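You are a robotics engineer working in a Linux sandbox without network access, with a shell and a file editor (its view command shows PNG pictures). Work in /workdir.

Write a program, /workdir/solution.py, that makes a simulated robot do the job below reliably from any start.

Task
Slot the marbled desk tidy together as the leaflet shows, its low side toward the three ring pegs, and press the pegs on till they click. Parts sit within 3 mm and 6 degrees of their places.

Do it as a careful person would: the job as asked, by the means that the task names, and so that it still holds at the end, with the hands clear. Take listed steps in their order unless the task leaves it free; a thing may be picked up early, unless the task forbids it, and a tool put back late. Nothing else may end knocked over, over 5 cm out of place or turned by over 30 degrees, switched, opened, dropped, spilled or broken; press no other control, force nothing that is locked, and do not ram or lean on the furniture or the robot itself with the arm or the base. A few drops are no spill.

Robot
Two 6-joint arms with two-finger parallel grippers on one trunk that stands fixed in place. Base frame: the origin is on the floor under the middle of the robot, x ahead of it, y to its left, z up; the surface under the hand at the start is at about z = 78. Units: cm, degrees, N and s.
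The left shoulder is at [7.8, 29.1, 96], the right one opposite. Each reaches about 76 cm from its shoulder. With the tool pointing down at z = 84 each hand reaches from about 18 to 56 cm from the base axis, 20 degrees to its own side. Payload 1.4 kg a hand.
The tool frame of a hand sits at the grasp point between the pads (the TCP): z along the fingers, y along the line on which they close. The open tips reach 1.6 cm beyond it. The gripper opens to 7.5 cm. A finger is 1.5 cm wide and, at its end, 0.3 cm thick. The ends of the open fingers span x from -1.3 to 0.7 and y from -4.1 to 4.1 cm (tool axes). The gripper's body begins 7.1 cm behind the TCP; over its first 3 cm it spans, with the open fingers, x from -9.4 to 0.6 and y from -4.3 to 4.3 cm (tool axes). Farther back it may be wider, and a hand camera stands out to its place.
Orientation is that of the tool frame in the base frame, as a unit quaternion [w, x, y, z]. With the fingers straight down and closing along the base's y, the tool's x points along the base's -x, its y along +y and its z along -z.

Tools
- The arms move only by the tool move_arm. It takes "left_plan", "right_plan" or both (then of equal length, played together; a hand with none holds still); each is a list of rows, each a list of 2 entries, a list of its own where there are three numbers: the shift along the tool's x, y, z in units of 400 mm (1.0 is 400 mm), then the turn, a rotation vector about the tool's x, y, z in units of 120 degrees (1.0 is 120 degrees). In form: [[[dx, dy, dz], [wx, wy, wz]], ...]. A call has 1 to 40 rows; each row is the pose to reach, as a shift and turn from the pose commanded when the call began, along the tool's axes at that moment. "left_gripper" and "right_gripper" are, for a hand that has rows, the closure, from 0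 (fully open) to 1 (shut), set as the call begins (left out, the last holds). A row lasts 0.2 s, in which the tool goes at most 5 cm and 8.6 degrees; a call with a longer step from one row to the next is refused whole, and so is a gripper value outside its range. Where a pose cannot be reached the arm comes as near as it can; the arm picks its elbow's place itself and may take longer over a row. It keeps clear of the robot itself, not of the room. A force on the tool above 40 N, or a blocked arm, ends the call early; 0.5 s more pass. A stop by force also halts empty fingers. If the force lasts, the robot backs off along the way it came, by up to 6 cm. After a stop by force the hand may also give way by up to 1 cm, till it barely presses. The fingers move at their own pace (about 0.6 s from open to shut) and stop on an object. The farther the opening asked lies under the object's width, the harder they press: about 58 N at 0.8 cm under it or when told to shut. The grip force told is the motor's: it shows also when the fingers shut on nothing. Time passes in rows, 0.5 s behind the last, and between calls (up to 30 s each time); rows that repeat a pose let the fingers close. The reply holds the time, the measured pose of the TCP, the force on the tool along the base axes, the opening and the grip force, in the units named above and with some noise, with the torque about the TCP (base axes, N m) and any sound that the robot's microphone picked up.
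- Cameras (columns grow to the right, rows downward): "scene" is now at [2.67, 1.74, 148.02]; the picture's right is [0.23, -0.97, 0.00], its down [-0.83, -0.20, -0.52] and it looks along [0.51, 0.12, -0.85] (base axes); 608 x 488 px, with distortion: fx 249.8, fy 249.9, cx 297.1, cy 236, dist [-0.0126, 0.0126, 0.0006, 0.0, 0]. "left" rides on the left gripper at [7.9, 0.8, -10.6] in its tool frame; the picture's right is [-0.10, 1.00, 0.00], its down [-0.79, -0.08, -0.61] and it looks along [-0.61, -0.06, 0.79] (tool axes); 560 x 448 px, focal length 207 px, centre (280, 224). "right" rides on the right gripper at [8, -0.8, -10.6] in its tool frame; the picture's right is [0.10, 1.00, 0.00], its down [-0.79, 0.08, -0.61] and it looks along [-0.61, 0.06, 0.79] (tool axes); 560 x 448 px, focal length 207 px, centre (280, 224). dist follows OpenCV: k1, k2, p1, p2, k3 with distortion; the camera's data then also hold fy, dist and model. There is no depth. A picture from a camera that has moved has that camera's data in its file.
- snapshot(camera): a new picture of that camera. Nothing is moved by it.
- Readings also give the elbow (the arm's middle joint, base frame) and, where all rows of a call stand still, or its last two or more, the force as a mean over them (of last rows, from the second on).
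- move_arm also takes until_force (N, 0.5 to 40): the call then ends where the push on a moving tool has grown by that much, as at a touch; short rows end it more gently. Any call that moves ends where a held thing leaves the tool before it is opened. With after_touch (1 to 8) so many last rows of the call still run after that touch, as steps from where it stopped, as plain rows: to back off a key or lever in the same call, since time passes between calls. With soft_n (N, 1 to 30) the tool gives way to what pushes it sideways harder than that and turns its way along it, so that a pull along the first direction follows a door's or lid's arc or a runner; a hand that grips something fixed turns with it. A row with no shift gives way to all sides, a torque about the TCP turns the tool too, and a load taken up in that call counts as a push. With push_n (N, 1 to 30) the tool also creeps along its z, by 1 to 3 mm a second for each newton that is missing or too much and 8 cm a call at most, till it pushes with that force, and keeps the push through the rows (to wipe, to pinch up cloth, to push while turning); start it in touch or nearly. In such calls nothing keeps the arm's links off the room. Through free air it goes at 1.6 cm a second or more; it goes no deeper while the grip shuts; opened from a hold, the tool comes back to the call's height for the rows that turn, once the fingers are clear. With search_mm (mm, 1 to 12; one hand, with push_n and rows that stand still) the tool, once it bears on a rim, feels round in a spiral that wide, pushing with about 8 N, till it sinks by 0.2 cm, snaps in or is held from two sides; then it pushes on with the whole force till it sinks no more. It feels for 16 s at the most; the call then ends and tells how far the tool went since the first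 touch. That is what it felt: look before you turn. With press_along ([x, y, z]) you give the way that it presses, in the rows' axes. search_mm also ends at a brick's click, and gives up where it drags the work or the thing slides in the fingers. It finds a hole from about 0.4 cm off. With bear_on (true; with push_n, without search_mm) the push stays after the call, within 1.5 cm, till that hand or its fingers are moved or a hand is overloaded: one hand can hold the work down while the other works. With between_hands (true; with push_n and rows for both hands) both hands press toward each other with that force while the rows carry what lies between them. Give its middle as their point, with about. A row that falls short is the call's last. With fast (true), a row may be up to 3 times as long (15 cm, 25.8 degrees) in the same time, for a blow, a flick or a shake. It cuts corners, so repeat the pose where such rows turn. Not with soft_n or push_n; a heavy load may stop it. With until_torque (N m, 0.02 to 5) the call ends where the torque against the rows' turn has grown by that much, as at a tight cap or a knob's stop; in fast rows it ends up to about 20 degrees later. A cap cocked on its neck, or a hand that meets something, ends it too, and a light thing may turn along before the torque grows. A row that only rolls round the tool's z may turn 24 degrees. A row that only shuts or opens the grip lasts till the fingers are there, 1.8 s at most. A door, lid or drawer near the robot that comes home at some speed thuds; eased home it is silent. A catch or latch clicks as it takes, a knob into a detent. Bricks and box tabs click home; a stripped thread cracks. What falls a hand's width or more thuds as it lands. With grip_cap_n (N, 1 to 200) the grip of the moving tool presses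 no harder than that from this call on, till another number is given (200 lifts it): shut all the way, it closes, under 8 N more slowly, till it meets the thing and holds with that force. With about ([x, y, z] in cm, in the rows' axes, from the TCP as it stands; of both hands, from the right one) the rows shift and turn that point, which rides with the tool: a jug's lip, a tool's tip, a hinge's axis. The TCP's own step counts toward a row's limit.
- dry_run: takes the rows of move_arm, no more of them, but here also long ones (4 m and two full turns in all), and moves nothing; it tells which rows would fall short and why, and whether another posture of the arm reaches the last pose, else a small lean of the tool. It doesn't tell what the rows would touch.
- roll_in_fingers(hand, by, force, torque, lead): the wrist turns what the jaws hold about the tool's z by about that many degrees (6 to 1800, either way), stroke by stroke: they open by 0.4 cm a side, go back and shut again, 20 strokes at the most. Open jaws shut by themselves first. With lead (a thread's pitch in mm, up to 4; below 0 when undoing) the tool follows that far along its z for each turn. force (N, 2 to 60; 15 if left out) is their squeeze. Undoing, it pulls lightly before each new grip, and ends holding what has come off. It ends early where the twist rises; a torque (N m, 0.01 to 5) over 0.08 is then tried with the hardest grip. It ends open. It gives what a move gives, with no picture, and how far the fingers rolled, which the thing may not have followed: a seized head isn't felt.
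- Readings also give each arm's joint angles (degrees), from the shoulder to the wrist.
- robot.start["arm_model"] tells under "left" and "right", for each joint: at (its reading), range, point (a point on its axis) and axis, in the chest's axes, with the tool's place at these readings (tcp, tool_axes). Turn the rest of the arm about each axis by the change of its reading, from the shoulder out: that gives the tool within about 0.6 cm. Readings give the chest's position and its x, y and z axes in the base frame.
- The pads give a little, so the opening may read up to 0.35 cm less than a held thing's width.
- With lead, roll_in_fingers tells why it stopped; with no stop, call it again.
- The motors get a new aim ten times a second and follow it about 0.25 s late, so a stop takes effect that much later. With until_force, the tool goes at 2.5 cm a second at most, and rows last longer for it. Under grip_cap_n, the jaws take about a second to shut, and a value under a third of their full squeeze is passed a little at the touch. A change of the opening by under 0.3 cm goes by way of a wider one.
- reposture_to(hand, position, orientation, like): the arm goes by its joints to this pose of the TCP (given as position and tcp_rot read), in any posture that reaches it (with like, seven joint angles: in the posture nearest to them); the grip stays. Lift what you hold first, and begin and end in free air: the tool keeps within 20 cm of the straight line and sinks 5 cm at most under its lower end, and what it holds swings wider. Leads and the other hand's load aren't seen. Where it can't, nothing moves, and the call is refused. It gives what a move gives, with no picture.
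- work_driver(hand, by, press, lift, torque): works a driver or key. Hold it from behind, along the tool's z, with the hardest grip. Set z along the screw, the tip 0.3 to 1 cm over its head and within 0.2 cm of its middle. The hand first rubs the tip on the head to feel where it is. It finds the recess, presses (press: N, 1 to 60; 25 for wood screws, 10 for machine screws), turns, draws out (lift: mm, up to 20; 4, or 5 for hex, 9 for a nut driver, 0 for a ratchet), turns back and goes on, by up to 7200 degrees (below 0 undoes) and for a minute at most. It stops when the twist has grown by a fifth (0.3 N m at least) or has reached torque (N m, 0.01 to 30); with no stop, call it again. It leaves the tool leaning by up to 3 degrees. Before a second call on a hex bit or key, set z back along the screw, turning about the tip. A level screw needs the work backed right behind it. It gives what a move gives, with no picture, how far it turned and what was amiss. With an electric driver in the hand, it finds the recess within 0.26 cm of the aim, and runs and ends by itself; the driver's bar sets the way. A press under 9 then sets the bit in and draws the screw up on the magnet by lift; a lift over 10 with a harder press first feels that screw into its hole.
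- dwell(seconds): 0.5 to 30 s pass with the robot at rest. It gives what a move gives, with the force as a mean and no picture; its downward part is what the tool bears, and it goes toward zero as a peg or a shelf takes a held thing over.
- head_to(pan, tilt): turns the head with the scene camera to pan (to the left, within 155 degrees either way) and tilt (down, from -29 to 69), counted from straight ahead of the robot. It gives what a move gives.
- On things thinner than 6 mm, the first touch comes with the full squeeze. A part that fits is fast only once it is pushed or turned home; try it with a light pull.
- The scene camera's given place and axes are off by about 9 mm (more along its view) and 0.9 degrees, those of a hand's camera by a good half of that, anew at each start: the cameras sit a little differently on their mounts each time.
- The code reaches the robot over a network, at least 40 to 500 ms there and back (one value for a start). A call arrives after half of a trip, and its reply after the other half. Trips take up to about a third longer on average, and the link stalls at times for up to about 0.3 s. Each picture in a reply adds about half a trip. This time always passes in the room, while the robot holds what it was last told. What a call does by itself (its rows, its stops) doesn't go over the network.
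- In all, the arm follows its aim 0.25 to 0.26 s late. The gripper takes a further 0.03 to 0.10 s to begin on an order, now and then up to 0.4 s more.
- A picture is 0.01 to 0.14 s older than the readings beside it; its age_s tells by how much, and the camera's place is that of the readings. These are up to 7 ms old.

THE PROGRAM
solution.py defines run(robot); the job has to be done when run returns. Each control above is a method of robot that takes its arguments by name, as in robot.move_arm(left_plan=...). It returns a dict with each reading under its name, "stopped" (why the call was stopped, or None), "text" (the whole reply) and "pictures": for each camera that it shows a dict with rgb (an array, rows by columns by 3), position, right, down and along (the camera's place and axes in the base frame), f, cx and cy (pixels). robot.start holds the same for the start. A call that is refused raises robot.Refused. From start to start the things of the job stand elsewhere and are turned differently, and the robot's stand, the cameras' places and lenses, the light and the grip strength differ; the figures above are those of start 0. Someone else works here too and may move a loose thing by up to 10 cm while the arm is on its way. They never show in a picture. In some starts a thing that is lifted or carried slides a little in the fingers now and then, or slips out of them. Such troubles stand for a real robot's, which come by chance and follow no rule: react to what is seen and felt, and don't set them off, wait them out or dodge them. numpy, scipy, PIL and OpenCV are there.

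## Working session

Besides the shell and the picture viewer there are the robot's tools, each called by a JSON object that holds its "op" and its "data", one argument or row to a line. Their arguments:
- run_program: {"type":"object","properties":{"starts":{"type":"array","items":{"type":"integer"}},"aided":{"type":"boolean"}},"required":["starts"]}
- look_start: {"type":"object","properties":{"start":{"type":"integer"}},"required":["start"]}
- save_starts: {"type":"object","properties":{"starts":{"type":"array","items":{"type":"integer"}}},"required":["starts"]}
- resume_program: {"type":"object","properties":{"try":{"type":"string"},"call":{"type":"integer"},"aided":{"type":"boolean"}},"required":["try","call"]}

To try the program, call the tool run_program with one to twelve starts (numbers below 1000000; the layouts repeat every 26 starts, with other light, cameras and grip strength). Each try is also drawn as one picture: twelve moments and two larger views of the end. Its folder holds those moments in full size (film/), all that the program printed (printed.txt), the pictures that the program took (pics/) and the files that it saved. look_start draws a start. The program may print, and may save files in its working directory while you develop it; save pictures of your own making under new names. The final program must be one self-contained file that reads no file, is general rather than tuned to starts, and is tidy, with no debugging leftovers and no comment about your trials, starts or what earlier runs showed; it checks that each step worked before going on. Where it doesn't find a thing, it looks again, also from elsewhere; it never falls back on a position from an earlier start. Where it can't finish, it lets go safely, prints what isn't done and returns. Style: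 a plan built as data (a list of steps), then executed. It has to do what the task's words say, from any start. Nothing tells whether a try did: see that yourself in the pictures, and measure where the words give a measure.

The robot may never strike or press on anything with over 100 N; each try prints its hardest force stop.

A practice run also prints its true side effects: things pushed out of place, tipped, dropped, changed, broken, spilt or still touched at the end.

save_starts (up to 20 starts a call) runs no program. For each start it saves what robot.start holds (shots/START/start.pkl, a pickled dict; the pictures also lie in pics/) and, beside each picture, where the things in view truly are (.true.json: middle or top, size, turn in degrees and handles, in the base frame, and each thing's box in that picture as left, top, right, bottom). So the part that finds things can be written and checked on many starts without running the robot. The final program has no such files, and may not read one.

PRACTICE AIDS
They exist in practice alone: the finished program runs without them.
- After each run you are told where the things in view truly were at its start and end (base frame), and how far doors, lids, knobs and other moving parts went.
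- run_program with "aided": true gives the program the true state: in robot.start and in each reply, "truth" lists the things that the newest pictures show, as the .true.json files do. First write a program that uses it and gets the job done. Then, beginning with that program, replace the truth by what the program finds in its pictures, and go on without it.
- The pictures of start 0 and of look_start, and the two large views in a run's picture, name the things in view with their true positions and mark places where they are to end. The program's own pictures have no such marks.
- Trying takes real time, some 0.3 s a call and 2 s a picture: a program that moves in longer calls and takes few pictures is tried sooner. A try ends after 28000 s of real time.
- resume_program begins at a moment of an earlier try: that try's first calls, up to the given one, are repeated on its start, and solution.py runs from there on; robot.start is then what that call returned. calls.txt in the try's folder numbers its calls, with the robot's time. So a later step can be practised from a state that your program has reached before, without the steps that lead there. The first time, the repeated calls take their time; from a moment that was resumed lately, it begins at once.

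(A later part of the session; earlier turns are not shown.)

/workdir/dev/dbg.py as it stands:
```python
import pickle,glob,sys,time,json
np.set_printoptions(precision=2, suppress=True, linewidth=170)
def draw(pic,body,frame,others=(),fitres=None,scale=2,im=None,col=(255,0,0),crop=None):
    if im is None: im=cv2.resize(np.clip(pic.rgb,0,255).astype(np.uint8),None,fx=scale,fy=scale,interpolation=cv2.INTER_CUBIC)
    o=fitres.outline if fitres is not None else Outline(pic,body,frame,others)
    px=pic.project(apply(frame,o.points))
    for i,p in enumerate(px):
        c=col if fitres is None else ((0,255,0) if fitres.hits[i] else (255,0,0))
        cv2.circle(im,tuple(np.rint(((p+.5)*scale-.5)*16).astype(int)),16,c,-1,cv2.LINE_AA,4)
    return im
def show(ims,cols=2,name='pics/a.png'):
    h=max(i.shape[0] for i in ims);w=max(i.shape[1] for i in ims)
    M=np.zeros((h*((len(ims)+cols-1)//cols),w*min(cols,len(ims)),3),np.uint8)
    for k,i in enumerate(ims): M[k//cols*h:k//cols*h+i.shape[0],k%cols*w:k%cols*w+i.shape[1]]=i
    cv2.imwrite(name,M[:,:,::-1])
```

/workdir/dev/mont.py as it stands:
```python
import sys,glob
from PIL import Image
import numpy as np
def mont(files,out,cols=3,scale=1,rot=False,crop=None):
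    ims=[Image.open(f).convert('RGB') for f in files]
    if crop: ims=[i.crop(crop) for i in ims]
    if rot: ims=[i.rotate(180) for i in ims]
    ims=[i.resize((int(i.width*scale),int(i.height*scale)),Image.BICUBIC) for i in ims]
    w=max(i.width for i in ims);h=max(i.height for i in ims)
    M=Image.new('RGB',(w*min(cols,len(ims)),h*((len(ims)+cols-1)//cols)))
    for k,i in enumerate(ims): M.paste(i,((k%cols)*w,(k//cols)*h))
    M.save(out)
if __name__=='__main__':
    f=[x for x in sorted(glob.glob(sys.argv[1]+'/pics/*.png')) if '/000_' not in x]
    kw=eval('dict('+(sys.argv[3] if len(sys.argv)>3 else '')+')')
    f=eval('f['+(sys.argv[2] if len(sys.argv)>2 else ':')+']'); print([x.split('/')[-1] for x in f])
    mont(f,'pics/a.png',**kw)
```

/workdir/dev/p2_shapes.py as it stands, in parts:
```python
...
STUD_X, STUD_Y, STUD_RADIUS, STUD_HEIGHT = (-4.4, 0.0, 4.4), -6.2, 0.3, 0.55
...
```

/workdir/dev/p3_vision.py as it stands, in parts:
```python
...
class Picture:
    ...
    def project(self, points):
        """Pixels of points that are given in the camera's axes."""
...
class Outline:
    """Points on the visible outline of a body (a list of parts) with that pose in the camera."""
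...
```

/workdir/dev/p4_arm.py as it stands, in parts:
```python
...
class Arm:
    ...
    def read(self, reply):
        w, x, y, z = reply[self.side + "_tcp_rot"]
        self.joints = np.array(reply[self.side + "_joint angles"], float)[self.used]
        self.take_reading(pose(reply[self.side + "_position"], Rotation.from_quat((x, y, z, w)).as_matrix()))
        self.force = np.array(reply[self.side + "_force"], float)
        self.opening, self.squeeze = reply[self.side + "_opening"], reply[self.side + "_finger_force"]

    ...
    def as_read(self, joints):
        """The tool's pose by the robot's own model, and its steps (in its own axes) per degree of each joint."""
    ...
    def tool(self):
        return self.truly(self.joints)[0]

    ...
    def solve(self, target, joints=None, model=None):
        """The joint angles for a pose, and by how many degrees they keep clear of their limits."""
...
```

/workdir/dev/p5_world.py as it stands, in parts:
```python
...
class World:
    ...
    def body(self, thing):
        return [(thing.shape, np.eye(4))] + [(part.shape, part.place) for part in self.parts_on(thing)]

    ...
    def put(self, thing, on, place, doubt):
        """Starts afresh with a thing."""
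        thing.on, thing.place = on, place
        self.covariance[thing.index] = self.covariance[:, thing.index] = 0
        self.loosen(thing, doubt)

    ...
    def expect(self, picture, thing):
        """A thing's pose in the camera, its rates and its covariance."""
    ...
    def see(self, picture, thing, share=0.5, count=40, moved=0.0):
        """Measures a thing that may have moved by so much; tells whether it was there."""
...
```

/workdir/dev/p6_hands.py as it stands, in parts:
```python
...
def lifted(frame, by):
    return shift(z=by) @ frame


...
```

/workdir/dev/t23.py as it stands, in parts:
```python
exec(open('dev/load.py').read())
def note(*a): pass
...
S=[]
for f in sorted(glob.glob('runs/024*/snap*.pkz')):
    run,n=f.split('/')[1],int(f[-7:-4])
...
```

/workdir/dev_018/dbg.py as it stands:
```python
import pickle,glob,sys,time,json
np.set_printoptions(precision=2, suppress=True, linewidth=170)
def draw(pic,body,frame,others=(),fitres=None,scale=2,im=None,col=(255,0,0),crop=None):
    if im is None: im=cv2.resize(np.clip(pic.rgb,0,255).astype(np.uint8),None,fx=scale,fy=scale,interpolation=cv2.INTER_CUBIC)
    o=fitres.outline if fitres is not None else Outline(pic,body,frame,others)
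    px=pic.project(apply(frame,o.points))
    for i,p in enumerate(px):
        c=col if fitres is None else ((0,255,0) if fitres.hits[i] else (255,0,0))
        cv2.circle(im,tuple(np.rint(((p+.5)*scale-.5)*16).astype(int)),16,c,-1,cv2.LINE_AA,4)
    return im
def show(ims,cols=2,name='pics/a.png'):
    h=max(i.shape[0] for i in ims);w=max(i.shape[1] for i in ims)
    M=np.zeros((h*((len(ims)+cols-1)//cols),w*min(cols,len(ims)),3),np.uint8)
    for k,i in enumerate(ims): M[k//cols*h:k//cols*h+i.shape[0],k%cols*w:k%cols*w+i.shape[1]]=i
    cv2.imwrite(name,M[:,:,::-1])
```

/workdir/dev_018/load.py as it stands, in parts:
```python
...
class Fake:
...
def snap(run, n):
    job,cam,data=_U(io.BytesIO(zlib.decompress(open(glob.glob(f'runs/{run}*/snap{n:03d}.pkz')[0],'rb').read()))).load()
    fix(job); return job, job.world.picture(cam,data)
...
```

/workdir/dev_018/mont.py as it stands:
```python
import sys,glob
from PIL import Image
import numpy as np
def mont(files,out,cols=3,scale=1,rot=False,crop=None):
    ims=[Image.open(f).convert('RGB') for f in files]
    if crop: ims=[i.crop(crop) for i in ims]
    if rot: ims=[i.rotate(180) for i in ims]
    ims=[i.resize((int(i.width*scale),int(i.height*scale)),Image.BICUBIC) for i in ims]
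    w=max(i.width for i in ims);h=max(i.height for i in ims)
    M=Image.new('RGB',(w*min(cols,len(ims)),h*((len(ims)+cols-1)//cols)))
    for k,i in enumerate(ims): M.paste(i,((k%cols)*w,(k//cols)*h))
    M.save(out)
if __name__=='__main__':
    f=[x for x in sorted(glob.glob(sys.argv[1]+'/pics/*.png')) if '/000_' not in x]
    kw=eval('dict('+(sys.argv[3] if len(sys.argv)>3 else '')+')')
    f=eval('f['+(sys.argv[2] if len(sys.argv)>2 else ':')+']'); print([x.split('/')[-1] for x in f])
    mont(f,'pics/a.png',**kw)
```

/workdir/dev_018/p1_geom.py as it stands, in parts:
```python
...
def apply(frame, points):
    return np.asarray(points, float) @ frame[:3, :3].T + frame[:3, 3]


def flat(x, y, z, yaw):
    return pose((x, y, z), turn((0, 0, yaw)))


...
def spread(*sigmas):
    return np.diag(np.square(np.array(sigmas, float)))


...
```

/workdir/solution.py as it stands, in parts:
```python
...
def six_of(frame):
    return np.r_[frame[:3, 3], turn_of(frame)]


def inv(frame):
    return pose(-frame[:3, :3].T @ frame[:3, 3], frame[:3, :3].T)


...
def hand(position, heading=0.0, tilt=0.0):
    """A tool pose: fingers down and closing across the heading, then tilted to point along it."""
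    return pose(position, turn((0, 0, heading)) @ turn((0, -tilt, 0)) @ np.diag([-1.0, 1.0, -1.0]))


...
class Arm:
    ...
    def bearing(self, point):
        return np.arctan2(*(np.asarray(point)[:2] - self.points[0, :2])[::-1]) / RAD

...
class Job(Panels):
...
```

View /workdir/pics/a.png

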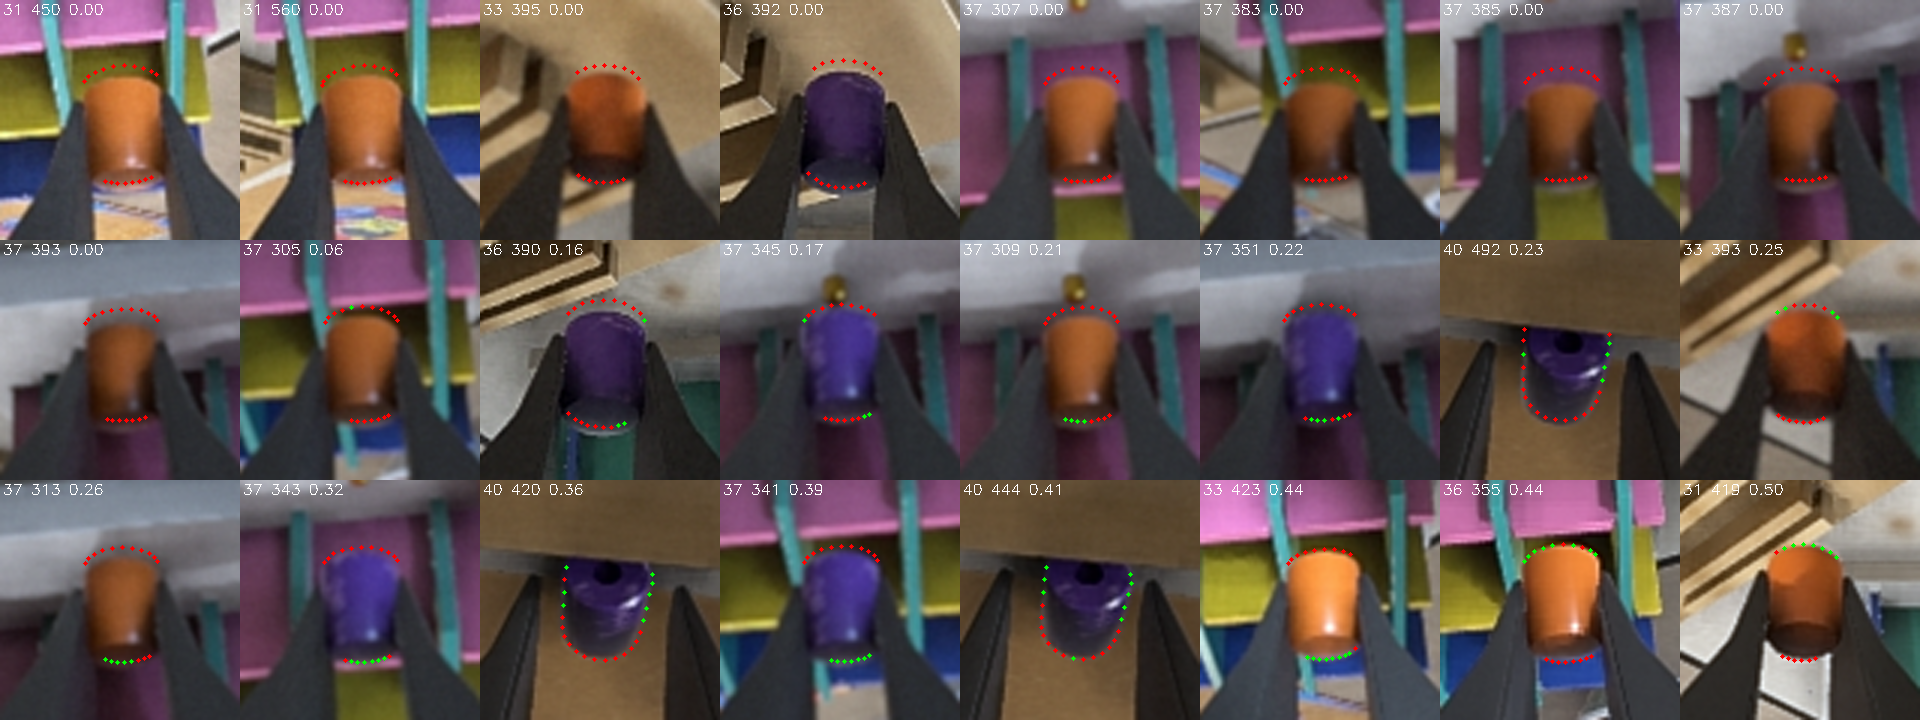

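```bash
cd /workdir; grep -A60 "===== 8" runs/024_start37/log.txt | grep -v "see left base\|see left rack\|see scene\|patches\|examine" | cut -c1-150 | head -48; for s in 31 33 36 37 40 45 50; do echo $s $(grep -c " touch " runs/024_start$s/log.txt) touches, $(grep -c " pressed " runs/024_start$s/log.txt) presses, $(grep -c "snap" runs/024_start$s/log.txt) snaps; done
```

```text
277  512 ===== 8 fit_peg [0, -25]
283  530 see right rack 0.82 108 [-0.13 -0.22 -0.6  -0.61  0.8   0.06]
287  539 see right rack 0.69 76 [ 0.06  0.36 -0.09 -0.04  0.02  0.11]
287  539 choose right orange peg [('0.87', 26)] [ 38.24 -14.91  78.9 ] 0.0
291  552 see left orange peg 0.67 16 [ 0.04 -0.05  0.11 -0.09  0.04  1.03]
293  554 see left orange peg 0.83 30 [ 0.05 -0.02  0.07 -0.01  0.02  1.45]
295  556 see left orange peg 0.81 29 [ 0.01 -0.03 -0.   -0.    0.01 -0.62]
297  559 see left orange peg 0.71 24 [ 0.01 -0.01 -0.02  0.03 -0.05 -1.62]
301  564 gripped 1.64 52.0 [-0.8  0.9 -0.4]
305  575 see left orange peg 0.05 1 [-0.    0.   -0.01 -0.   -0.02  0.  ]
305  575 see left orange peg 0.44 7 [ 0.11 -0.    0.18  0.01  1.22 -0.  ]
307  578 see left orange peg 0.00 0 [ 0.  0.  0. -0.  0.  0.]
307  578 see left orange peg 0.50 8 [ 0.09 -0.01  0.21  0.01  0.45 -0.  ]
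309  580 see left orange peg 0.11 2 [-0.  0. -0.  0.  0. -0.]
309  580 see left orange peg 0.44 7 [ 0.16 -0.    0.16  0.    1.34  0.  ]
311  584 hover [ 0.07 -0.03  0.85  0.13  0.16 -0.1 ]
312  586    REPLY None ['heard: snap']
313  586 see left orange peg 0.16 3 [ 0.  0.  0.  0.  0. -0.]
313  586 see left orange peg 0.44 7 [ 0.11 -0.01  0.2   0.01  1.23 -0.  ]
313  586 touch [-0.15 -0.01 -0.02  0.03  0.35  0.12] [-0.6  0.   7.7]
316  590 see left orange peg 1.00 33 [ 0.12 -0.03  0.03  0.16  0.02  0.  ]
316  590 ===== 9 fit_peg [1, -25]
326  611 choose left purple peg [('0.97', 29)] [33.55 16.09 78.  ] 0.0
329  617 see left purple peg 0.96 25 [ 0.07  0.02 -0.03 -0.02 -0.03  0.06]
331  620 see left purple peg 0.92 33 [ 0.04 -0.02 -0.02 -0.01 -0.03  1.46]
333  622 see left purple peg 0.94 34 [ 0.03 -0.   -0.01 -0.01 -0.   -1.09]
335  624 see left purple peg 0.61 22 [ 0.04  0.05 -0.01 -0.   -0.01  0.18]
337  628 gripped 1.6 52.0 [0.1 0.4 1.6]
341  635 see left purple peg 0.11 2 [ 0.05  0.01  0.09 -0.01  0.15  0.  ]
341  635 see left purple peg 0.50 8 [ 0.07 -0.01  0.15  0.01  0.92  0.  ]
343  638 see left purple peg 0.17 3 [ 0.04  0.01  0.06 -0.01  0.1  -0.  ]
343  638 see left purple peg 0.53 8 [ 0.04 -0.01  0.18  0.01 -0.65  0.  ]
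31 3 touches, 3 presses, 3 snaps
33 1 touches, 1 presses, 1 snaps
36 3 touches, 2 presses, 3 snaps
37 3 touches, 1 presses, 3 snaps
40 1 touches, 1 presses, 1 snaps
45 5 touches, 0 presses, 2 snaps
50 3 touches, 0 presses, 1 snaps
```

```bash
cd /workdir; grep -h -A4 "heard: snap" runs/024_*/log.txt | grep "touch\|pressed" | cut -c1-100; grep -h " touch " runs/024_start{45,50}/log.txt | cut -c1-100
cat > dev/t24.py <<'E'
exec(open('dev/load.py').read())
def note(*a): pass
S=[]
for d in sorted(glob.glob('runs/024*')):
    L=open(d+'/log.txt').read().split('\n'); num=None
    for i,l in enumerate(L):
        if '=====' in l and 'fit_peg' in l: num=int(l.split('[')[1][0])
        if 'heard: snap' in l:
            ns=sorted({int(x[:3]) for x in L[i+1:i+9] if ' see left base' in x})
            for n in ns[:2]:
                job,pic=snap(d[5:],n); w=job.world; w.see(pic,job.base,.45,25); peg=w.pegs[num]; held=peg.on is job.left
                if held or peg.on is job.base:
                    w.put(peg,job.base,flat(STUD_X[num],STUD_Y,0.1,90),spread(.02,.02,.02,.1,.1,.1)); S.append((d[-2:],n,job,pic,peg,held))
ims=[]
for run,n,job,pic,peg,held in S[:24]:
    w=job.world; g=w.expect(pic,peg)[0]; o=Outline(pic,[(peg.shape,np.eye(4))],g,spacing=2); c=np.clip(pic.project(apply(g,(0,0,1))).astype(int),30,400)
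    im=cv2.resize(np.clip(pic.rgb,0,255).astype(np.uint8)[c[1]-30:c[1]+30,c[0]-30:c[0]+30],None,fx=4,fy=4,interpolation=cv2.INTER_CUBIC)
    for q in pic.project(apply(g,o.points))-(c-30): cv2.circle(im,tuple(np.rint((q+.5)*4).astype(int)),1,(0,255,0),-1)
    cv2.putText(im,'%s %d'%(run,n),(2,14),0,.5,(255,255,255)); ims.append(im)
show(ims,cols=8)
E
python3 dev/t24.py
```

```text
461  686 pressed 10 [ 0.5  -0.13 -0.14 -0.79 -0.77 -0.26] [-6.8  1.  11.2]
501  748 pressed 10 [ 0.6  -0.2  -0.28 -0.38  5.01 -0.15] [-6.8  1.6 14.6]
569  850 pressed 10 [ 0.6  -0.02 -0.08 -0.11 -0.54  0.23] [-6.9  3.8 16.1]
432  757 pressed 10 [ 0.56 -0.07 -0.18 -0.52  0.06 -0.39] [-3.7  1.8 12.4]
362  507 touch [ 0.18 -0.05 -0.09 -0.09  0.02  0.43] [-2.4 -0.8  7.3]
430  604 pressed 10 [ 0.48 -0.16 -0.34 -0.2   1.14  0.03] [-6.5 -0.6 20.9]
468  655 pressed 10 [ 0.3  -0.07 -0.15 -0.24 -0.19 -0.08] [-5.5  0.4 18.6]
313  586 touch [-0.15 -0.01 -0.02  0.03  0.35  0.12] [-0.6  0.   7.7]
352  652 pressed 10 [ 0.39 -0.08 -0.34 -0.45  6.99  0.18] [-5.7 -1.3 11.9]
393  727 touch [-0.07 -0.03 -0.23 -0.    0.56 -0.09] [-2.5 -0.5  6.4]
394  566 pressed 10 [ 0.23 -0.14 -0.2  -0.22  0.15 -0.12] [-5.8 -0.1 13.6]
364  589 touch [ 0.16 -0.12 -0.   -0.65 -0.35 -0.04] [-2.  -0.6  6. ]
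398  642 touch [ 0.13 -0.09  0.05 -0.29 -0.5  -0.12] [-1.3 -1.1  6.3]
378  542 touch [ 0.19 -0.07  0.07 -0.03 -0.12  0.18] [0.4 0.7 4.9]
342  564 touch [ 0.48 -0.04  0.57 -0.43  0.41  0.31] [-5.5  0.4 18.8]
350  573 touch [ 0.05  0.15  0.54 -0.27 -0.1   0.08] [-6.3 -0.4 15.5]
356  580 touch [ 0.46 -0.11  0.54 -0.38  0.03  0.19] [-2.7  1.  15.7]
364  589 touch [ 0.16 -0.12 -0.   -0.65 -0.35 -0.04] [-2.  -0.6  6. ]
398  642 touch [ 0.13 -0.09  0.05 -0.29 -0.5  -0.12] [-1.3 -1.1  6.3]
362  526 touch [ 0.27 -0.03  0.37 -0.55 -1.16  0.03] [-4.   1.6 14.2]
370  534 touch [ 0.04  0.25  0.47 -0.31 -0.92 -0.17] [-4.   1.4 11.6]
378  542 touch [ 0.19 -0.07  0.07 -0.03 -0.12  0.18] [0.4 0.7 4.9]
```

View /workdir/pics/a.png

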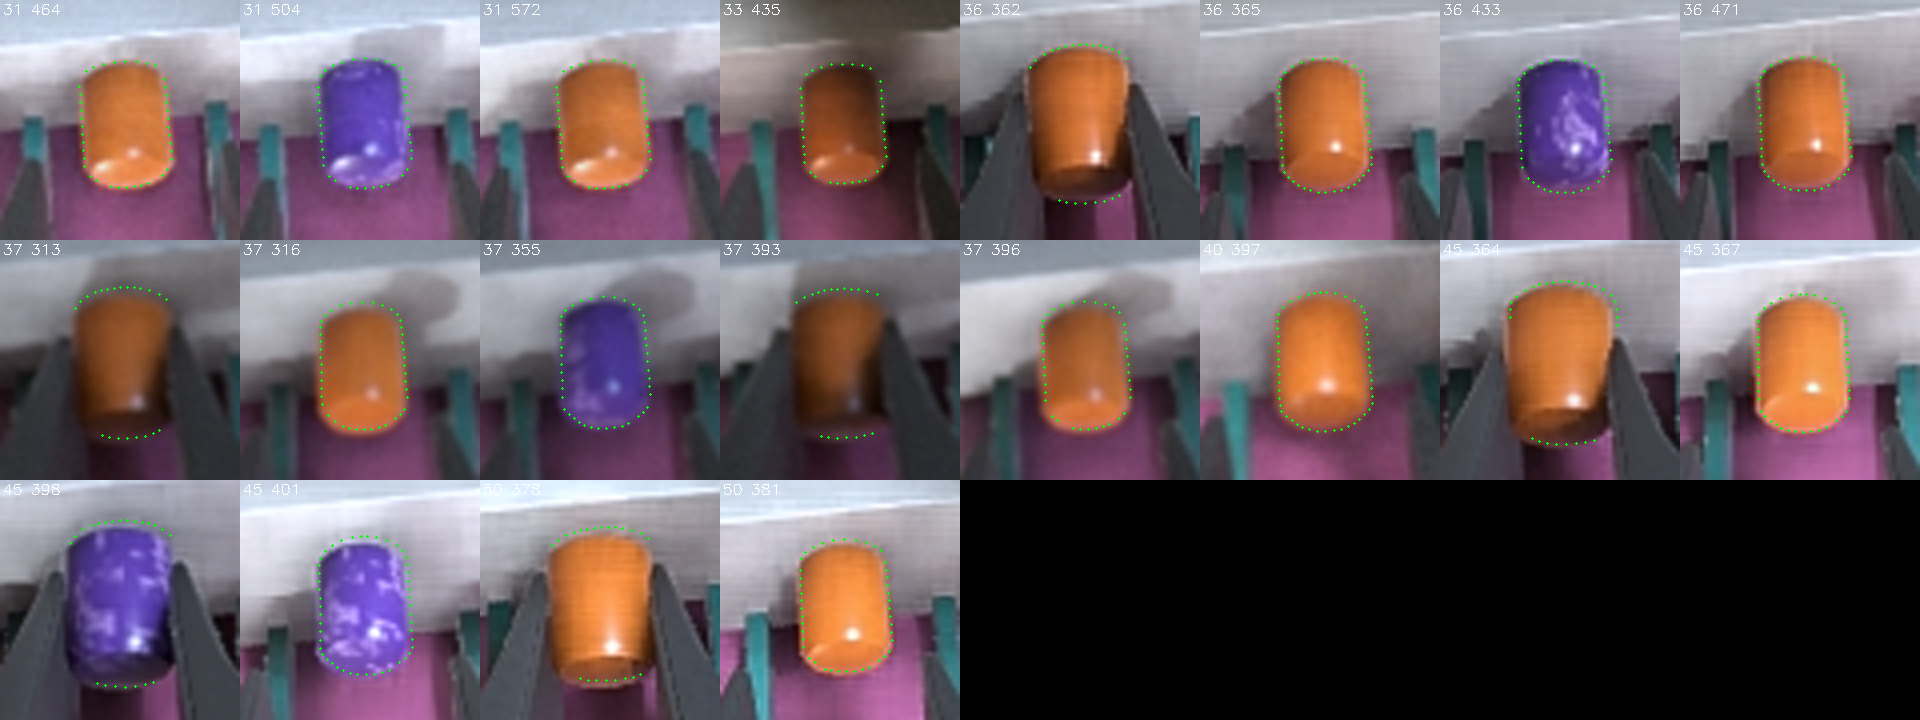

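```bash
cd /workdir; for s in 31 36 40; do echo == $s; grep -B12 -A4 -m1 TROUBLE runs/024_start$s/log.txt | cut -c1-150; done; grep -h "REPLY" runs/024*/log.txt | cut -c10-90 | sort | uniq -c | sort -rn | head
```

```text
== 31
132  202 see left pink panel 0.61 62 [ 0.01  0.01  0.01  0.04  0.04 -0.14]
134  205 see left base 0.56 267 [-0.04  0.06 -0.03  0.14  0.11 -0.15]
135  205 see right base 0.91 261 [-0.    0.01  0.    0.02 -0.03 -0.02]
135  205 see right pink panel 0.86 38 [-0.02  0.08 -0.09 -0.   -0.26 -0.  ]
135  205 see left pink panel 0.48 49 [ 0.02 -0.    0.01 -0.04 -0.   -0.04]
137  208 HOVER [-0.52 -0.01  0.74  0.27  4.11 -0.35]
139  210 see left base 0.52 252 [ 0.15 -0.11 -0.06 -0.25 -0.2   0.19]
139  210 CORNER [-0.41  0.04  0.04 -0.43  3.72 -0.2 ] [-6.4  0.   2.1]
141  215 see left base 0.51 250 [-0.16  0.14 -0.04  0.15  0.08 -0.35]
141  215 DOWN [ 0.02  0.09 -0.01 -0.52 -0.02  0.45] [1.2 3.1 6.8]
145  220 see left base 0.43 198 [ 0.14 -0.11  0.1  -0.04 -0.05  0.29]
145  220 see left base 0.43 199 [ 0.14 -0.11  0.1  -0.04 -0.05  0.29]
145  220 TROUBLE the base is not where it was
146  220 see left rack 0.55 90 [ 0.19  0.1  -0.15  0.26  0.05  0.2 ]
146  220 choose left base [('0.58', 267), ('0.44', 202), ('0.37', 149), ('0.42', 160), ('0.42', 187), ('0.36', 131)] [46.44 21.18 79.5 ] 119.999999999
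149  236 see left rack 0.74 190 [ 0.06 -0.02 -0.17  0.12  0.11 -0.13]
149  236 choose left base [('0.86', 126), ('0.24', 42), ('0.15', 24), ('0.23', 26), ('0.40', 75), ('0.26', 55)] [46.48 20.44 79.5 ] 119.99999999999999
== 36
293  423 see right teal panel 0.79 55 [-0.05  0.2   0.02 -0.01  0.17 -0.02]
293  423 see left teal panel 0.93 42 [-0.   -0.02  0.01 -0.11  0.05  0.04]
296  426 see left base 0.86 428 [-0.03 -0.05  0.01 -0.01 -0.08  0.06]
297  426 see right base 0.81 338 [ 0.1  -0.01  0.07 -0.02 -0.05 -0.01]
297  426 see right teal panel 0.87 61 [ 0.07  0.21 -0.1   0.02 -0.1  -0.01]
297  426 see left teal panel 0.93 41 [-0.   -0.   -0.   -0.02 -0.03 -0.05]
300  429 see left base 0.83 431 [ 0.    0.   -0.    0.01  0.06 -0.01]
300  429 down 7.2 [-0.06 -0.03  7.03 -0.17 -0.15 -0.09] [0.9 0.6 0.7]
302  431 see left base 0.85 458 [ 0.14  0.03 -0.01 -0.08  0.01 -0.19]
302  431 down 5.7 [-0.04  0.26  5.86  0.12  0.11  0.49] [-0.6  1.   0.4]
304  433 see left base 0.71 397 [ 0.08  0.01 -0.23  0.08 -0.33  0.08]
304  433 down 4.2 [ 0.28  0.31  5.45  1.01 -1.19  0.07] [-7.4  2.7 22.5]
304  433 TROUBLE the teal panel sticks on its way down
308  438 see left base 0.88 421 [-0.21 -0.03  0.17  0.1   0.1   0.03]
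309  438 see right base 0.82 344 [ 0.26  0.05  0.1  -0.09 -0.03 -0.06]
309  438 see right teal panel 0.81 57 [ 0.05  0.28 -0.11  0.01 -0.18 -0.  ]
309  438 see left teal panel 0.93 41 [ 0.   -0.    0.01 -0.01  0.01 -0.04]
== 40
144  208 see right base 0.87 289 [-0.    0.02  0.02 -0.01 -0.02 -0.02]
144  208 see left yellow panel 0.58 54 [ 0.01  0.01 -0.02  0.17  0.21  0.06]
144  208 see right yellow panel 0.65 36 [ 0.    0.    0.03 -0.11 -0.16  0.03]
145  208 see left base 0.75 299 [ 0.01  0.   -0.    0.03 -0.02  0.01]
146  208 see right base 0.87 289 [ 0.01  0.01  0.02 -0.01 -0.01 -0.01]
146  208 see left pink panel 0.82 66 [-0.02  0.   -0.01 -0.01 -0.34 -0.07]
146  208 see right pink panel 0.66 29 [ 0.06 -0.05  0.04 -0.11  0.3   0.01]
149  225 see left rack 0.77 315 [ 0.16 -0.    0.09  0.04 -0.02  0.44]
151  227 see left rack 0.68 299 [0.21 0.17 0.01 0.03 0.02 0.49]
153  229 see left rack 0.61 259 [ 0.01  0.08 -0.01  0.04  0.06  0.17]
159  235 gripped 0.4 56.6 [ 3.3 -5.2 -0.3]
160  235 see left rack 0.65 269 [-0.03 -0.    0.04 -0.14 -0.01 -0.2 ]
160  235 TROUBLE the teal panel cannot be lifted clear
166  250 see left base 0.82 273 [ 0.1  -0.09  0.08 -0.16 -0.12  0.45]
167  250 see right base 0.76 174 [ 0.06 -0.    0.04 -0.03 -0.   -0.04]
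167  250 see left blue panel 0.76 62 [-0.01  0.   -0.01 -0.01  0.08 -0.01]
167  250 see right blue panel 0.87 103 [ 0.01  0.05 -0.    0.08 -0.2  -0.04]
     14    REPLY None ['heard: snap']
      5    REPLY None ["left hand out of reach, approached as far as the arm can: row 1 (
```

```bash
cd /workdir; for s in 29 31 32 33 34 36 37 40 45 50; do echo "$s: $(grep -c CORNER runs/024_start$s/log.txt) corners $(grep -c ' DOWN' runs/024_start$s/log.txt) downs $(grep -c RAILS runs/024_start$s/log.txt) rails $(grep -c GROOVES runs/024_start$s/log.txt) grooves $(grep -c ' turned' runs/024_start$s/log.txt) turns; $(tail -1 runs/024_start$s/log.txt)"; done; grep -h "see \(right\|left\) [a-z]* panel" runs/024*/log.txt | python3 -c "
import sys,re
for l in sys.stdin:
    v=[float(x) for x in l.split('[')[1].rstrip(']\n').split()]
    if abs(v[0])>.5 or abs(v[2])>.5 or abs(v[4])>2.5 or abs(v[3])>2: print(l.rstrip())
"
```

```text
29: 2 corners 2 downs 0 rails 1 grooves 1 turns; 142  290 real time 705.9321887493134 cpu 60.57076485
31: 3 corners 3 downs 3 rails 1 grooves 2 turns; 574  859 real time 1933.0300922393799 cpu 98.819675008
32: 2 corners 2 downs 1 rails 2 grooves 2 turns; 162  270 real time 711.5162975788116 cpu 31.097541319
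33: 3 corners 3 downs 3 rails 1 grooves 2 turns; 456  801 real time 1922.063097000122 cpu 76.289969155
34: 3 corners 2 downs 2 rails 1 grooves 1 turns; 212  372 real time 1103.7095620632172 cpu 64.236100883
36: 3 corners 3 downs 0 rails 3 grooves 4 turns; 473  663 real time 1675.6953747272491 cpu 78.922656025
37: 3 corners 3 downs 0 rails 1 grooves 2 turns; 398  738 real time 1860.435260295868 cpu 66.08466008
40: 3 corners 3 downs 2 rails 1 grooves 2 turns; 495  719 real time 1719.220960855484 cpu 87.733681947
45: 3 corners 3 downs 0 rails 2 grooves 3 turns; 445  711 real time 1855.9580261707306 cpu 71.362311905
50: 3 corners 3 downs 1 rails 1 grooves 2 turns; 467  705 real time 1572.0214676856995 cpu 84.545927352
 95  158 see right pink panel 0.72 63 [ 0.34  0.07 -0.22 -0.03 -2.55 -0.07]
123  241 see right pink panel 0.76 68 [ 0.18  0.22 -0.43 -0.04 -3.49 -0.  ]
 35   52 see right blue panel 0.85 99 [ 0.28  0.25 -0.7   0.01 -3.2   0.02]
230  341 see right teal panel 0.76 58 [-0.57  0.07  0.    0.03  4.21  0.  ]
300  441 see right teal panel 0.88 65 [-0.62  0.06 -0.34  0.06  6.01  0.01]
```

```bash
cd /workdir; cat > dev/t25.py <<'E'
exec(open('dev/load.py').read())
def note(*a): pass
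job,pic=snap('024_start45',420); a=job.left
print(a.tool[:3,3],a.reading[:3,3],a.joints)
t=lifted(a.tool,-2.5); j=a.solve(t,a.joints)[0]; f,_,p=a.as_read(j); print(j,p,f[:3,3],(f@a.mount)[:3,3])
E
python3 dev/t25.py; grep -m1 -B8 "fell short" runs/024_start45/log.txt | cut -c1-200; python3 - <<'E'
import sys; sys.path.insert(0,'/workdir/dev')
from mont import mont
import glob
f=sorted(glob.glob('/workdir/runs/024_start45/film/*'));print(f)
E
```

```text
[29.3   2.37 84.75] [30.38  1.77 85.13] [ 59.28  12.96 127.15  11.5  124.12  50.06]
[ 59.33  16.77 129.4    5.49 124.15  50.11] [[  6.    29.99  91.9 ]
 [  7.02  28.27  95.99]
 [ 10.91  21.72 121.27]
 [ 20.41   5.7  104.25]
 [ 23.97  -0.31  99.61]
 [ 24.61   2.5   95.17]] [30.35  1.76 82.62] [17.91  3.36 85.04]
415  672 see left orange peg 1.00 34 [ 0.04 -0.07 -0.02 -3.88  0.02  0.  ]
415  672 hole False 0.8845208
415  672 relay left False [ 28.99   2.44  79.71   2.44 136.98  -0.96] [ 34.67  13.91  79.07  -9.68 -11.69 -78.87]
418  676 see left rack 0.92 132 [ 0.09 -0.09 -0.   -0.23  0.02  0.01]
418  676 see left orange peg 1.00 30 [ 0.02 -0.02  0.   -0.16  0.    0.  ]
420  679 see left rack 0.89 123 [ 0.16  0.03 -0.01 -0.02  0.03  0.13]
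420  679 see left orange peg 1.00 32 [ 0.02 -0.02 -0.01 -0.26 -0.01  0.01]
421  681    REPLY None ["left hand out of reach, approached as far as the arm can: row 1 (row 1: the arm would meet the robot's body; short by 0.6 cm and 0.0 degrees)"]
421  681 TROUBLE the left arm fell short
['/workdir/runs/024_start45/film/00_0s.png', '/workdir/runs/024_start45/film/01_30s.png', '/workdir/runs/024_start45/film/02_54s.png', '/workdir/runs/024_start45/film/03_98s.png', '/workdir/runs/024_start45/film/04_143s.png', '/workdir/runs/024_start45/film/05_183s.png', '/workdir/runs/024_start45/film/06_267s.png', '/workdir/runs/024_start45/film/07_336s.png', '/workdir/runs/024_start45/film/08_469s.png', '/workdir/runs/024_start45/film/09_599s.png', '/workdir/runs/024_start45/film/10_652s.png', '/workdir/runs/024_start45/film/11_712s.png']
```

View /workdir/runs/024_start45/film.png

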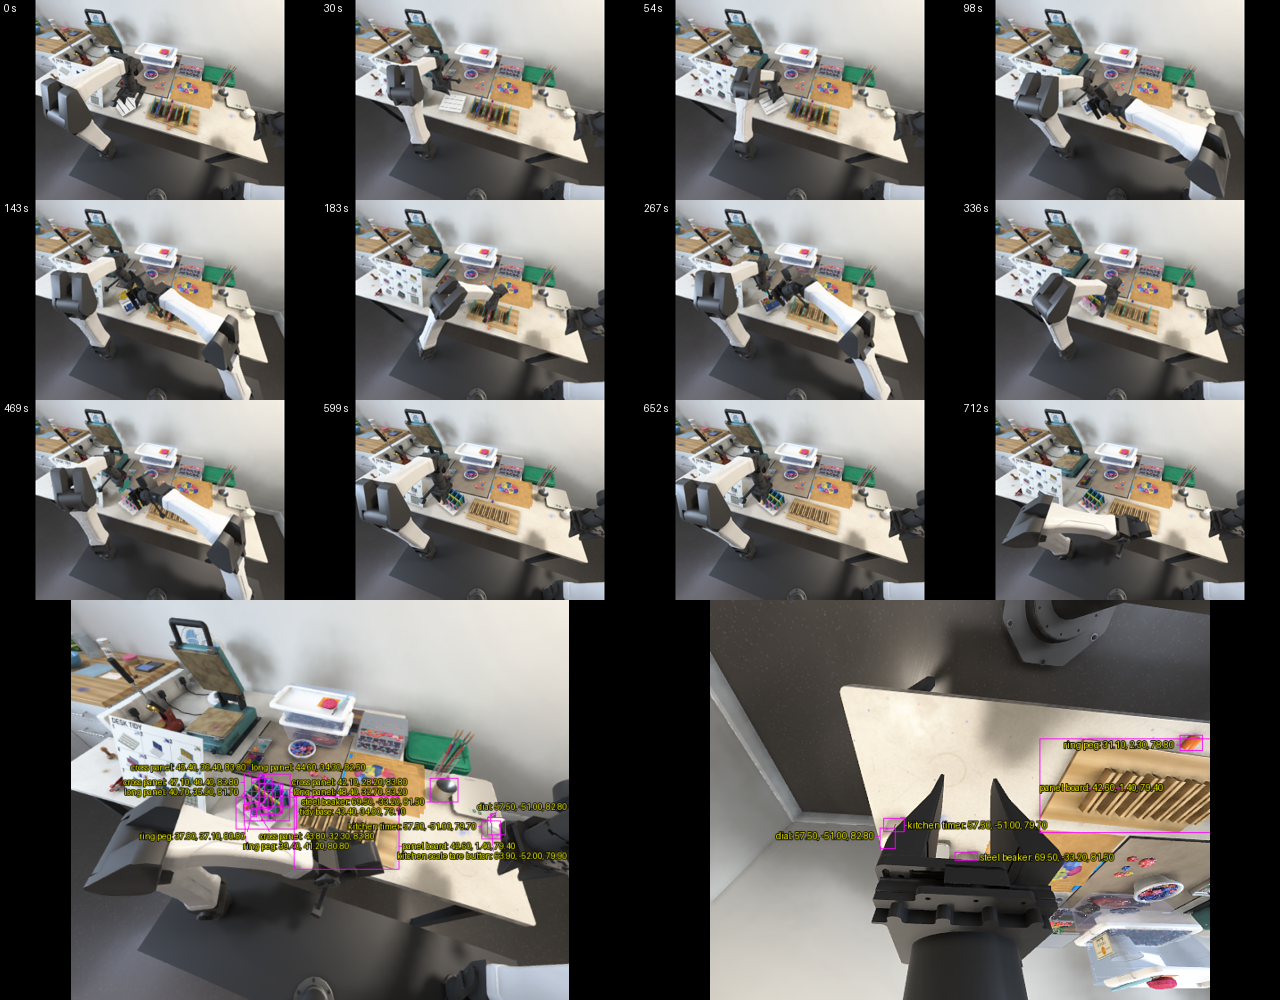

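```bash
cd /workdir; cat dev/p[1-9]_*.py > solution.py; cat >> solution.py <<'E'

def run(robot):
    import pickle
    job = Job(robot); rng = np.random.default_rng(0); out = []
    for k in range(420):
        arm = job.left if k % 3 else job.right
        sign = 1 if arm is job.left else -1
        while True:
            p = (rng.uniform(20, 42), sign * rng.uniform(-20, 35), rng.uniform(79.5, 100))
            t = hand(p, arm.bearing(p) + rng.uniform(-100, 100), rng.uniform(-33, 48))
            j, room = arm.solve(t)
            if room > 3: break
        six = six_of(inv(arm.reading) @ arm.as_read(j)[0])
        try:
            r = robot.dry_run(**{arm.side + "_plan": [[(six[:3] / 40).tolist(), (six[3:] / 120).tolist()]]})
            out.append((arm.side, j, t, arm.as_read(j)[2], {k: v for k, v in r.items() if k != "pictures"}))
        except robot.Refused as e:
            out.append((arm.side, j, t, arm.as_read(j)[2], {"text": "REFUSED " + str(e)}))
    pickle.dump(out, open("dry.pkl", "wb"))
E
```

```text
(no output)
```

{"op": "run_program", "data": {
  "starts": [45]
}}

```text
start 45: the program ran to its end; ended at 120 s after 420 calls; force stops 0; side effects: none; picture: runs/025_start45/film.png
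truly, at the start (base frame, cm): tidy base middle [41.1, 39.8, 79.1], turned 57.0 degrees; long panel middle [42.7, 4.0, 81.7], turned -3.0 degrees; long panel middle [42.3, -4.8, 82.5], turned -3.0 degrees; long panel middle [43.2, 12.8, 83.2], turned -3.0 degrees; cross panel middle [43.4, 17.2, 83.1], turned -3.0 degrees; cross panel middle [43.0, 8.4, 83.1], turned -3.0 degrees; cross panel middle [42.5, -0.4, 83.1], turned 177.0 degrees; cross panel middle [42.1, -9.2, 83.1], turned -3.0 degrees; ring peg middle [31.1, 2.3, 78.8], turned 89.0 degrees; ring peg middle [54.1, 4.2, 79.1], turned -83.0 degrees; ring peg middle [38.5, -15.2, 80.0], turned 13.0 degrees; panel board middle [42.6, 1.4, 79.4], turned -93.0 degrees; dial middle [57.5, -51.0, 82.8], turned to 0.0 degrees (shut 0.0, open 355.0); kitchen timer middle [57.5, -51.0, 79.7], turned -90.0 degrees; kitchen scale tare button middle [63.9, -52.0, 79.9], slid to -0.0 (shut 0.0, open 0.2); heart charm middle [65.1, 16.1, 78.5], turned -90.0 degrees
truly, at the end (base frame, cm): tidy base middle [41.1, 39.8, 79.1], turned 57.0 degrees; long panel middle [42.7, 4.0, 81.7], turned -3.0 degrees; long panel middle [42.3, -4.8, 82.5], turned -3.0 degrees; long panel middle [43.2, 12.8, 83.2], turned -3.0 degrees; cross panel middle [43.4, 17.2, 83.1], turned -3.0 degrees; cross panel middle [43.0, 8.4, 83.1], turned -3.0 degrees; cross panel middle [42.5, -0.4, 83.1], turned 177.0 degrees; cross panel middle [42.1, -9.2, 83.1], turned -3.0 degrees; ring peg middle [31.1, 2.3, 78.8], turned 89.0 degrees; ring peg middle [54.1, 4.2, 79.1], turned -83.0 degrees; ring peg middle [38.5, -15.2, 80.0], turned 13.0 degrees; panel board middle [42.6, 1.4, 79.4], turned -93.0 degrees; dial middle [57.5, -51.0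, 82.8], turned to 0.0 degrees (shut 0.0, open 355.0); kitchen timer middle [57.5, -51.0, 79.7], turned -90.0 degrees; kitchen scale tare button middle [63.9, -52.0, 79.9], slid to -0.0 (shut 0.0, open 0.2); heart charm middle [65.1, 16.1, 78.5], turned -90.0 degrees
truly, parts that move: dial turns from 0 (shut) to 355 (open) degrees: 0 at the start, 0 to 0 on the way, 0 at the end; kitchen scale tare button slides from 0 (shut) to 2 (open) mm: -0 at the start, -0 to -0 on the way, -0 at the end
```

```bash
cd /workdir; cat > /tmp/d.py <<'E'
exec(open('dev/load.py').read())
import collections,re
D=pickle.load(open('runs/025_start45/dry.pkl','rb'))
print(D[0][4].keys())
print(collections.Counter(re.sub(r'[-\d.]+','#',d[4]['text'])[:150] for d in D).most_common(6))
job=Job(Fake(pickle.load(open('shots/19/start.pkl','rb')))); print(job.left.limits)
rows=[]
for side,j,t,p,r in D:
    cam=(t@job.world.arms[side].mount)[:3,3]; body=apply(t,[(-9.4,0,-8.5)])[0]
    ax=p[0]
    rows.append(('body' in r['text'],side,j,np.linalg.norm(p[3:,:2],axis=1).min(),np.linalg.norm(cam[:2]),np.linalg.norm(body[:2]),np.linalg.norm(cam[:2]-ax[:2]),np.linalg.norm(t[:2,3]-ax[:2]),re.findall(r'short by ([\d.]+)',r['text'])))
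for r in sorted([r for r in rows if r[0]],key=lambda r:r[2][2])[::3][:45]: print(r[1][0],np.round(r[2]),np.round(r[3:8]),r[8])
print(sum(r[0] for r in rows))
E
python3 /tmp/d.py
```

```text
dict_keys(['stopped', 'text', 'every row is in reach'])
[('every row is in reach', 393), ("left hand would fall short: row # (row #: the arm would meet the robot's body; short by # cm and # degrees; no clear posture reaches the last pose fro", 11), ('right hand would fall short: row # (row #: the arm would meet the other arm; short by # cm and # degrees; no clear posture reaches the last pose from ', 10), ("right hand would fall short: row # (row #: the arm would meet the robot's body; short by # cm and # degrees; no clear posture reaches the last pose fr", 4), ("right hand would fall short: row # (row #: the arm would meet the robot's body; short by # cm and # degrees; another posture of the arm reaches the la", 1), ('right hand would fall short: row # (row #: the arm would meet the other arm; short by # cm and # degrees; another posture of the arm reaches the last ', 1)]
[[-148.  173.]
 [ -88.  118.]
 [  14.  175.]
 [ -88.   88.]
 [   2.  178.]
 [-118.  118.]]
r [ 71.  33. 101.  27. 103.  33.] [19. 12. 28. 33. 42.] ['2.8']
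l [-11. -43. 140.  51.  87.  -4.] [35. 34. 43.  6. 18.] ['0.7']
l [ 49.  11. 147.   3. 131.  62.] [24. 20. 34. 23. 28.] ['3.7']
l [-17. -23. 151.  41.  89.  -7.] [40. 35. 45.  5. 15.] ['5.6']
r [ 38. -28. 161.  17.  80. -17.] [27. 31. 26.  9. 20.] ['1.4']
l [ 30. -64. 167.  45. 121.  40.] [29. 26. 36.  5. 14.] ['7.4']
16
```

```bash
cd /workdir; cat >> /tmp/d.py <<'E'
print('---')
bad=[r for r in rows if r[0]]; ok=[r for r in rows if not r[0]]
for r in sorted(bad,key=lambda r:r[4]):
    if r[6]>10: print(r[1][0],np.round(r[2]),np.round(r[3:8]),r[8])
print('ok, camera nearest mast',np.round(sorted(r[4] for r in ok)[:8]),'own axis',np.round(sorted(r[6] for r in ok)[:8]),'bad own',np.round(sorted(r[6] for r in bad)))
E
python3 /tmp/d.py | sed -n '/---/,$p'
```

```text
---
l [ 72.   7. 144.  36. 134. 100.] [15. 11. 25. 22. 22.] ['2.9']
r [ 71.  33. 101.  27. 103.  33.] [19. 12. 28. 33. 42.] ['2.8']
r [ 58.  20. 126.  27. 122.  78.] [22. 16. 31. 30. 32.] ['2.8']
l [ 59. -13. 161.  -8. 115.  26.] [21. 20. 26. 15. 27.] ['1.2']
l [ 49.  11. 147.   3. 131.  62.] [24. 20. 34. 23. 28.] ['3.7']
l [ 31. -18. 153.  59. 133. 110.] [29. 24. 38. 16. 14.] ['0.4']
r [ 10. -12. 164.  -5. 114.  32.] [34. 31. 44. 13. 24.] ['1.6']
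l [ 61.  25. 127.  39. 107. -56.] [21. 31. 19. 25. 25.] ['3.1']
l [-28. -28. 162.  35.  66. -64.] [39. 43. 39. 13. 15.] ['1.4']
ok, camera nearest mast [ 9. 10. 11. 11. 11. 12. 13. 13.] own axis [ 9.  9.  9.  9.  9. 10. 10. 10.] bad own [ 5.  5.  5.  6.  6.  8.  9. 13. 13. 15. 16. 22. 23. 25. 30. 33.]
```

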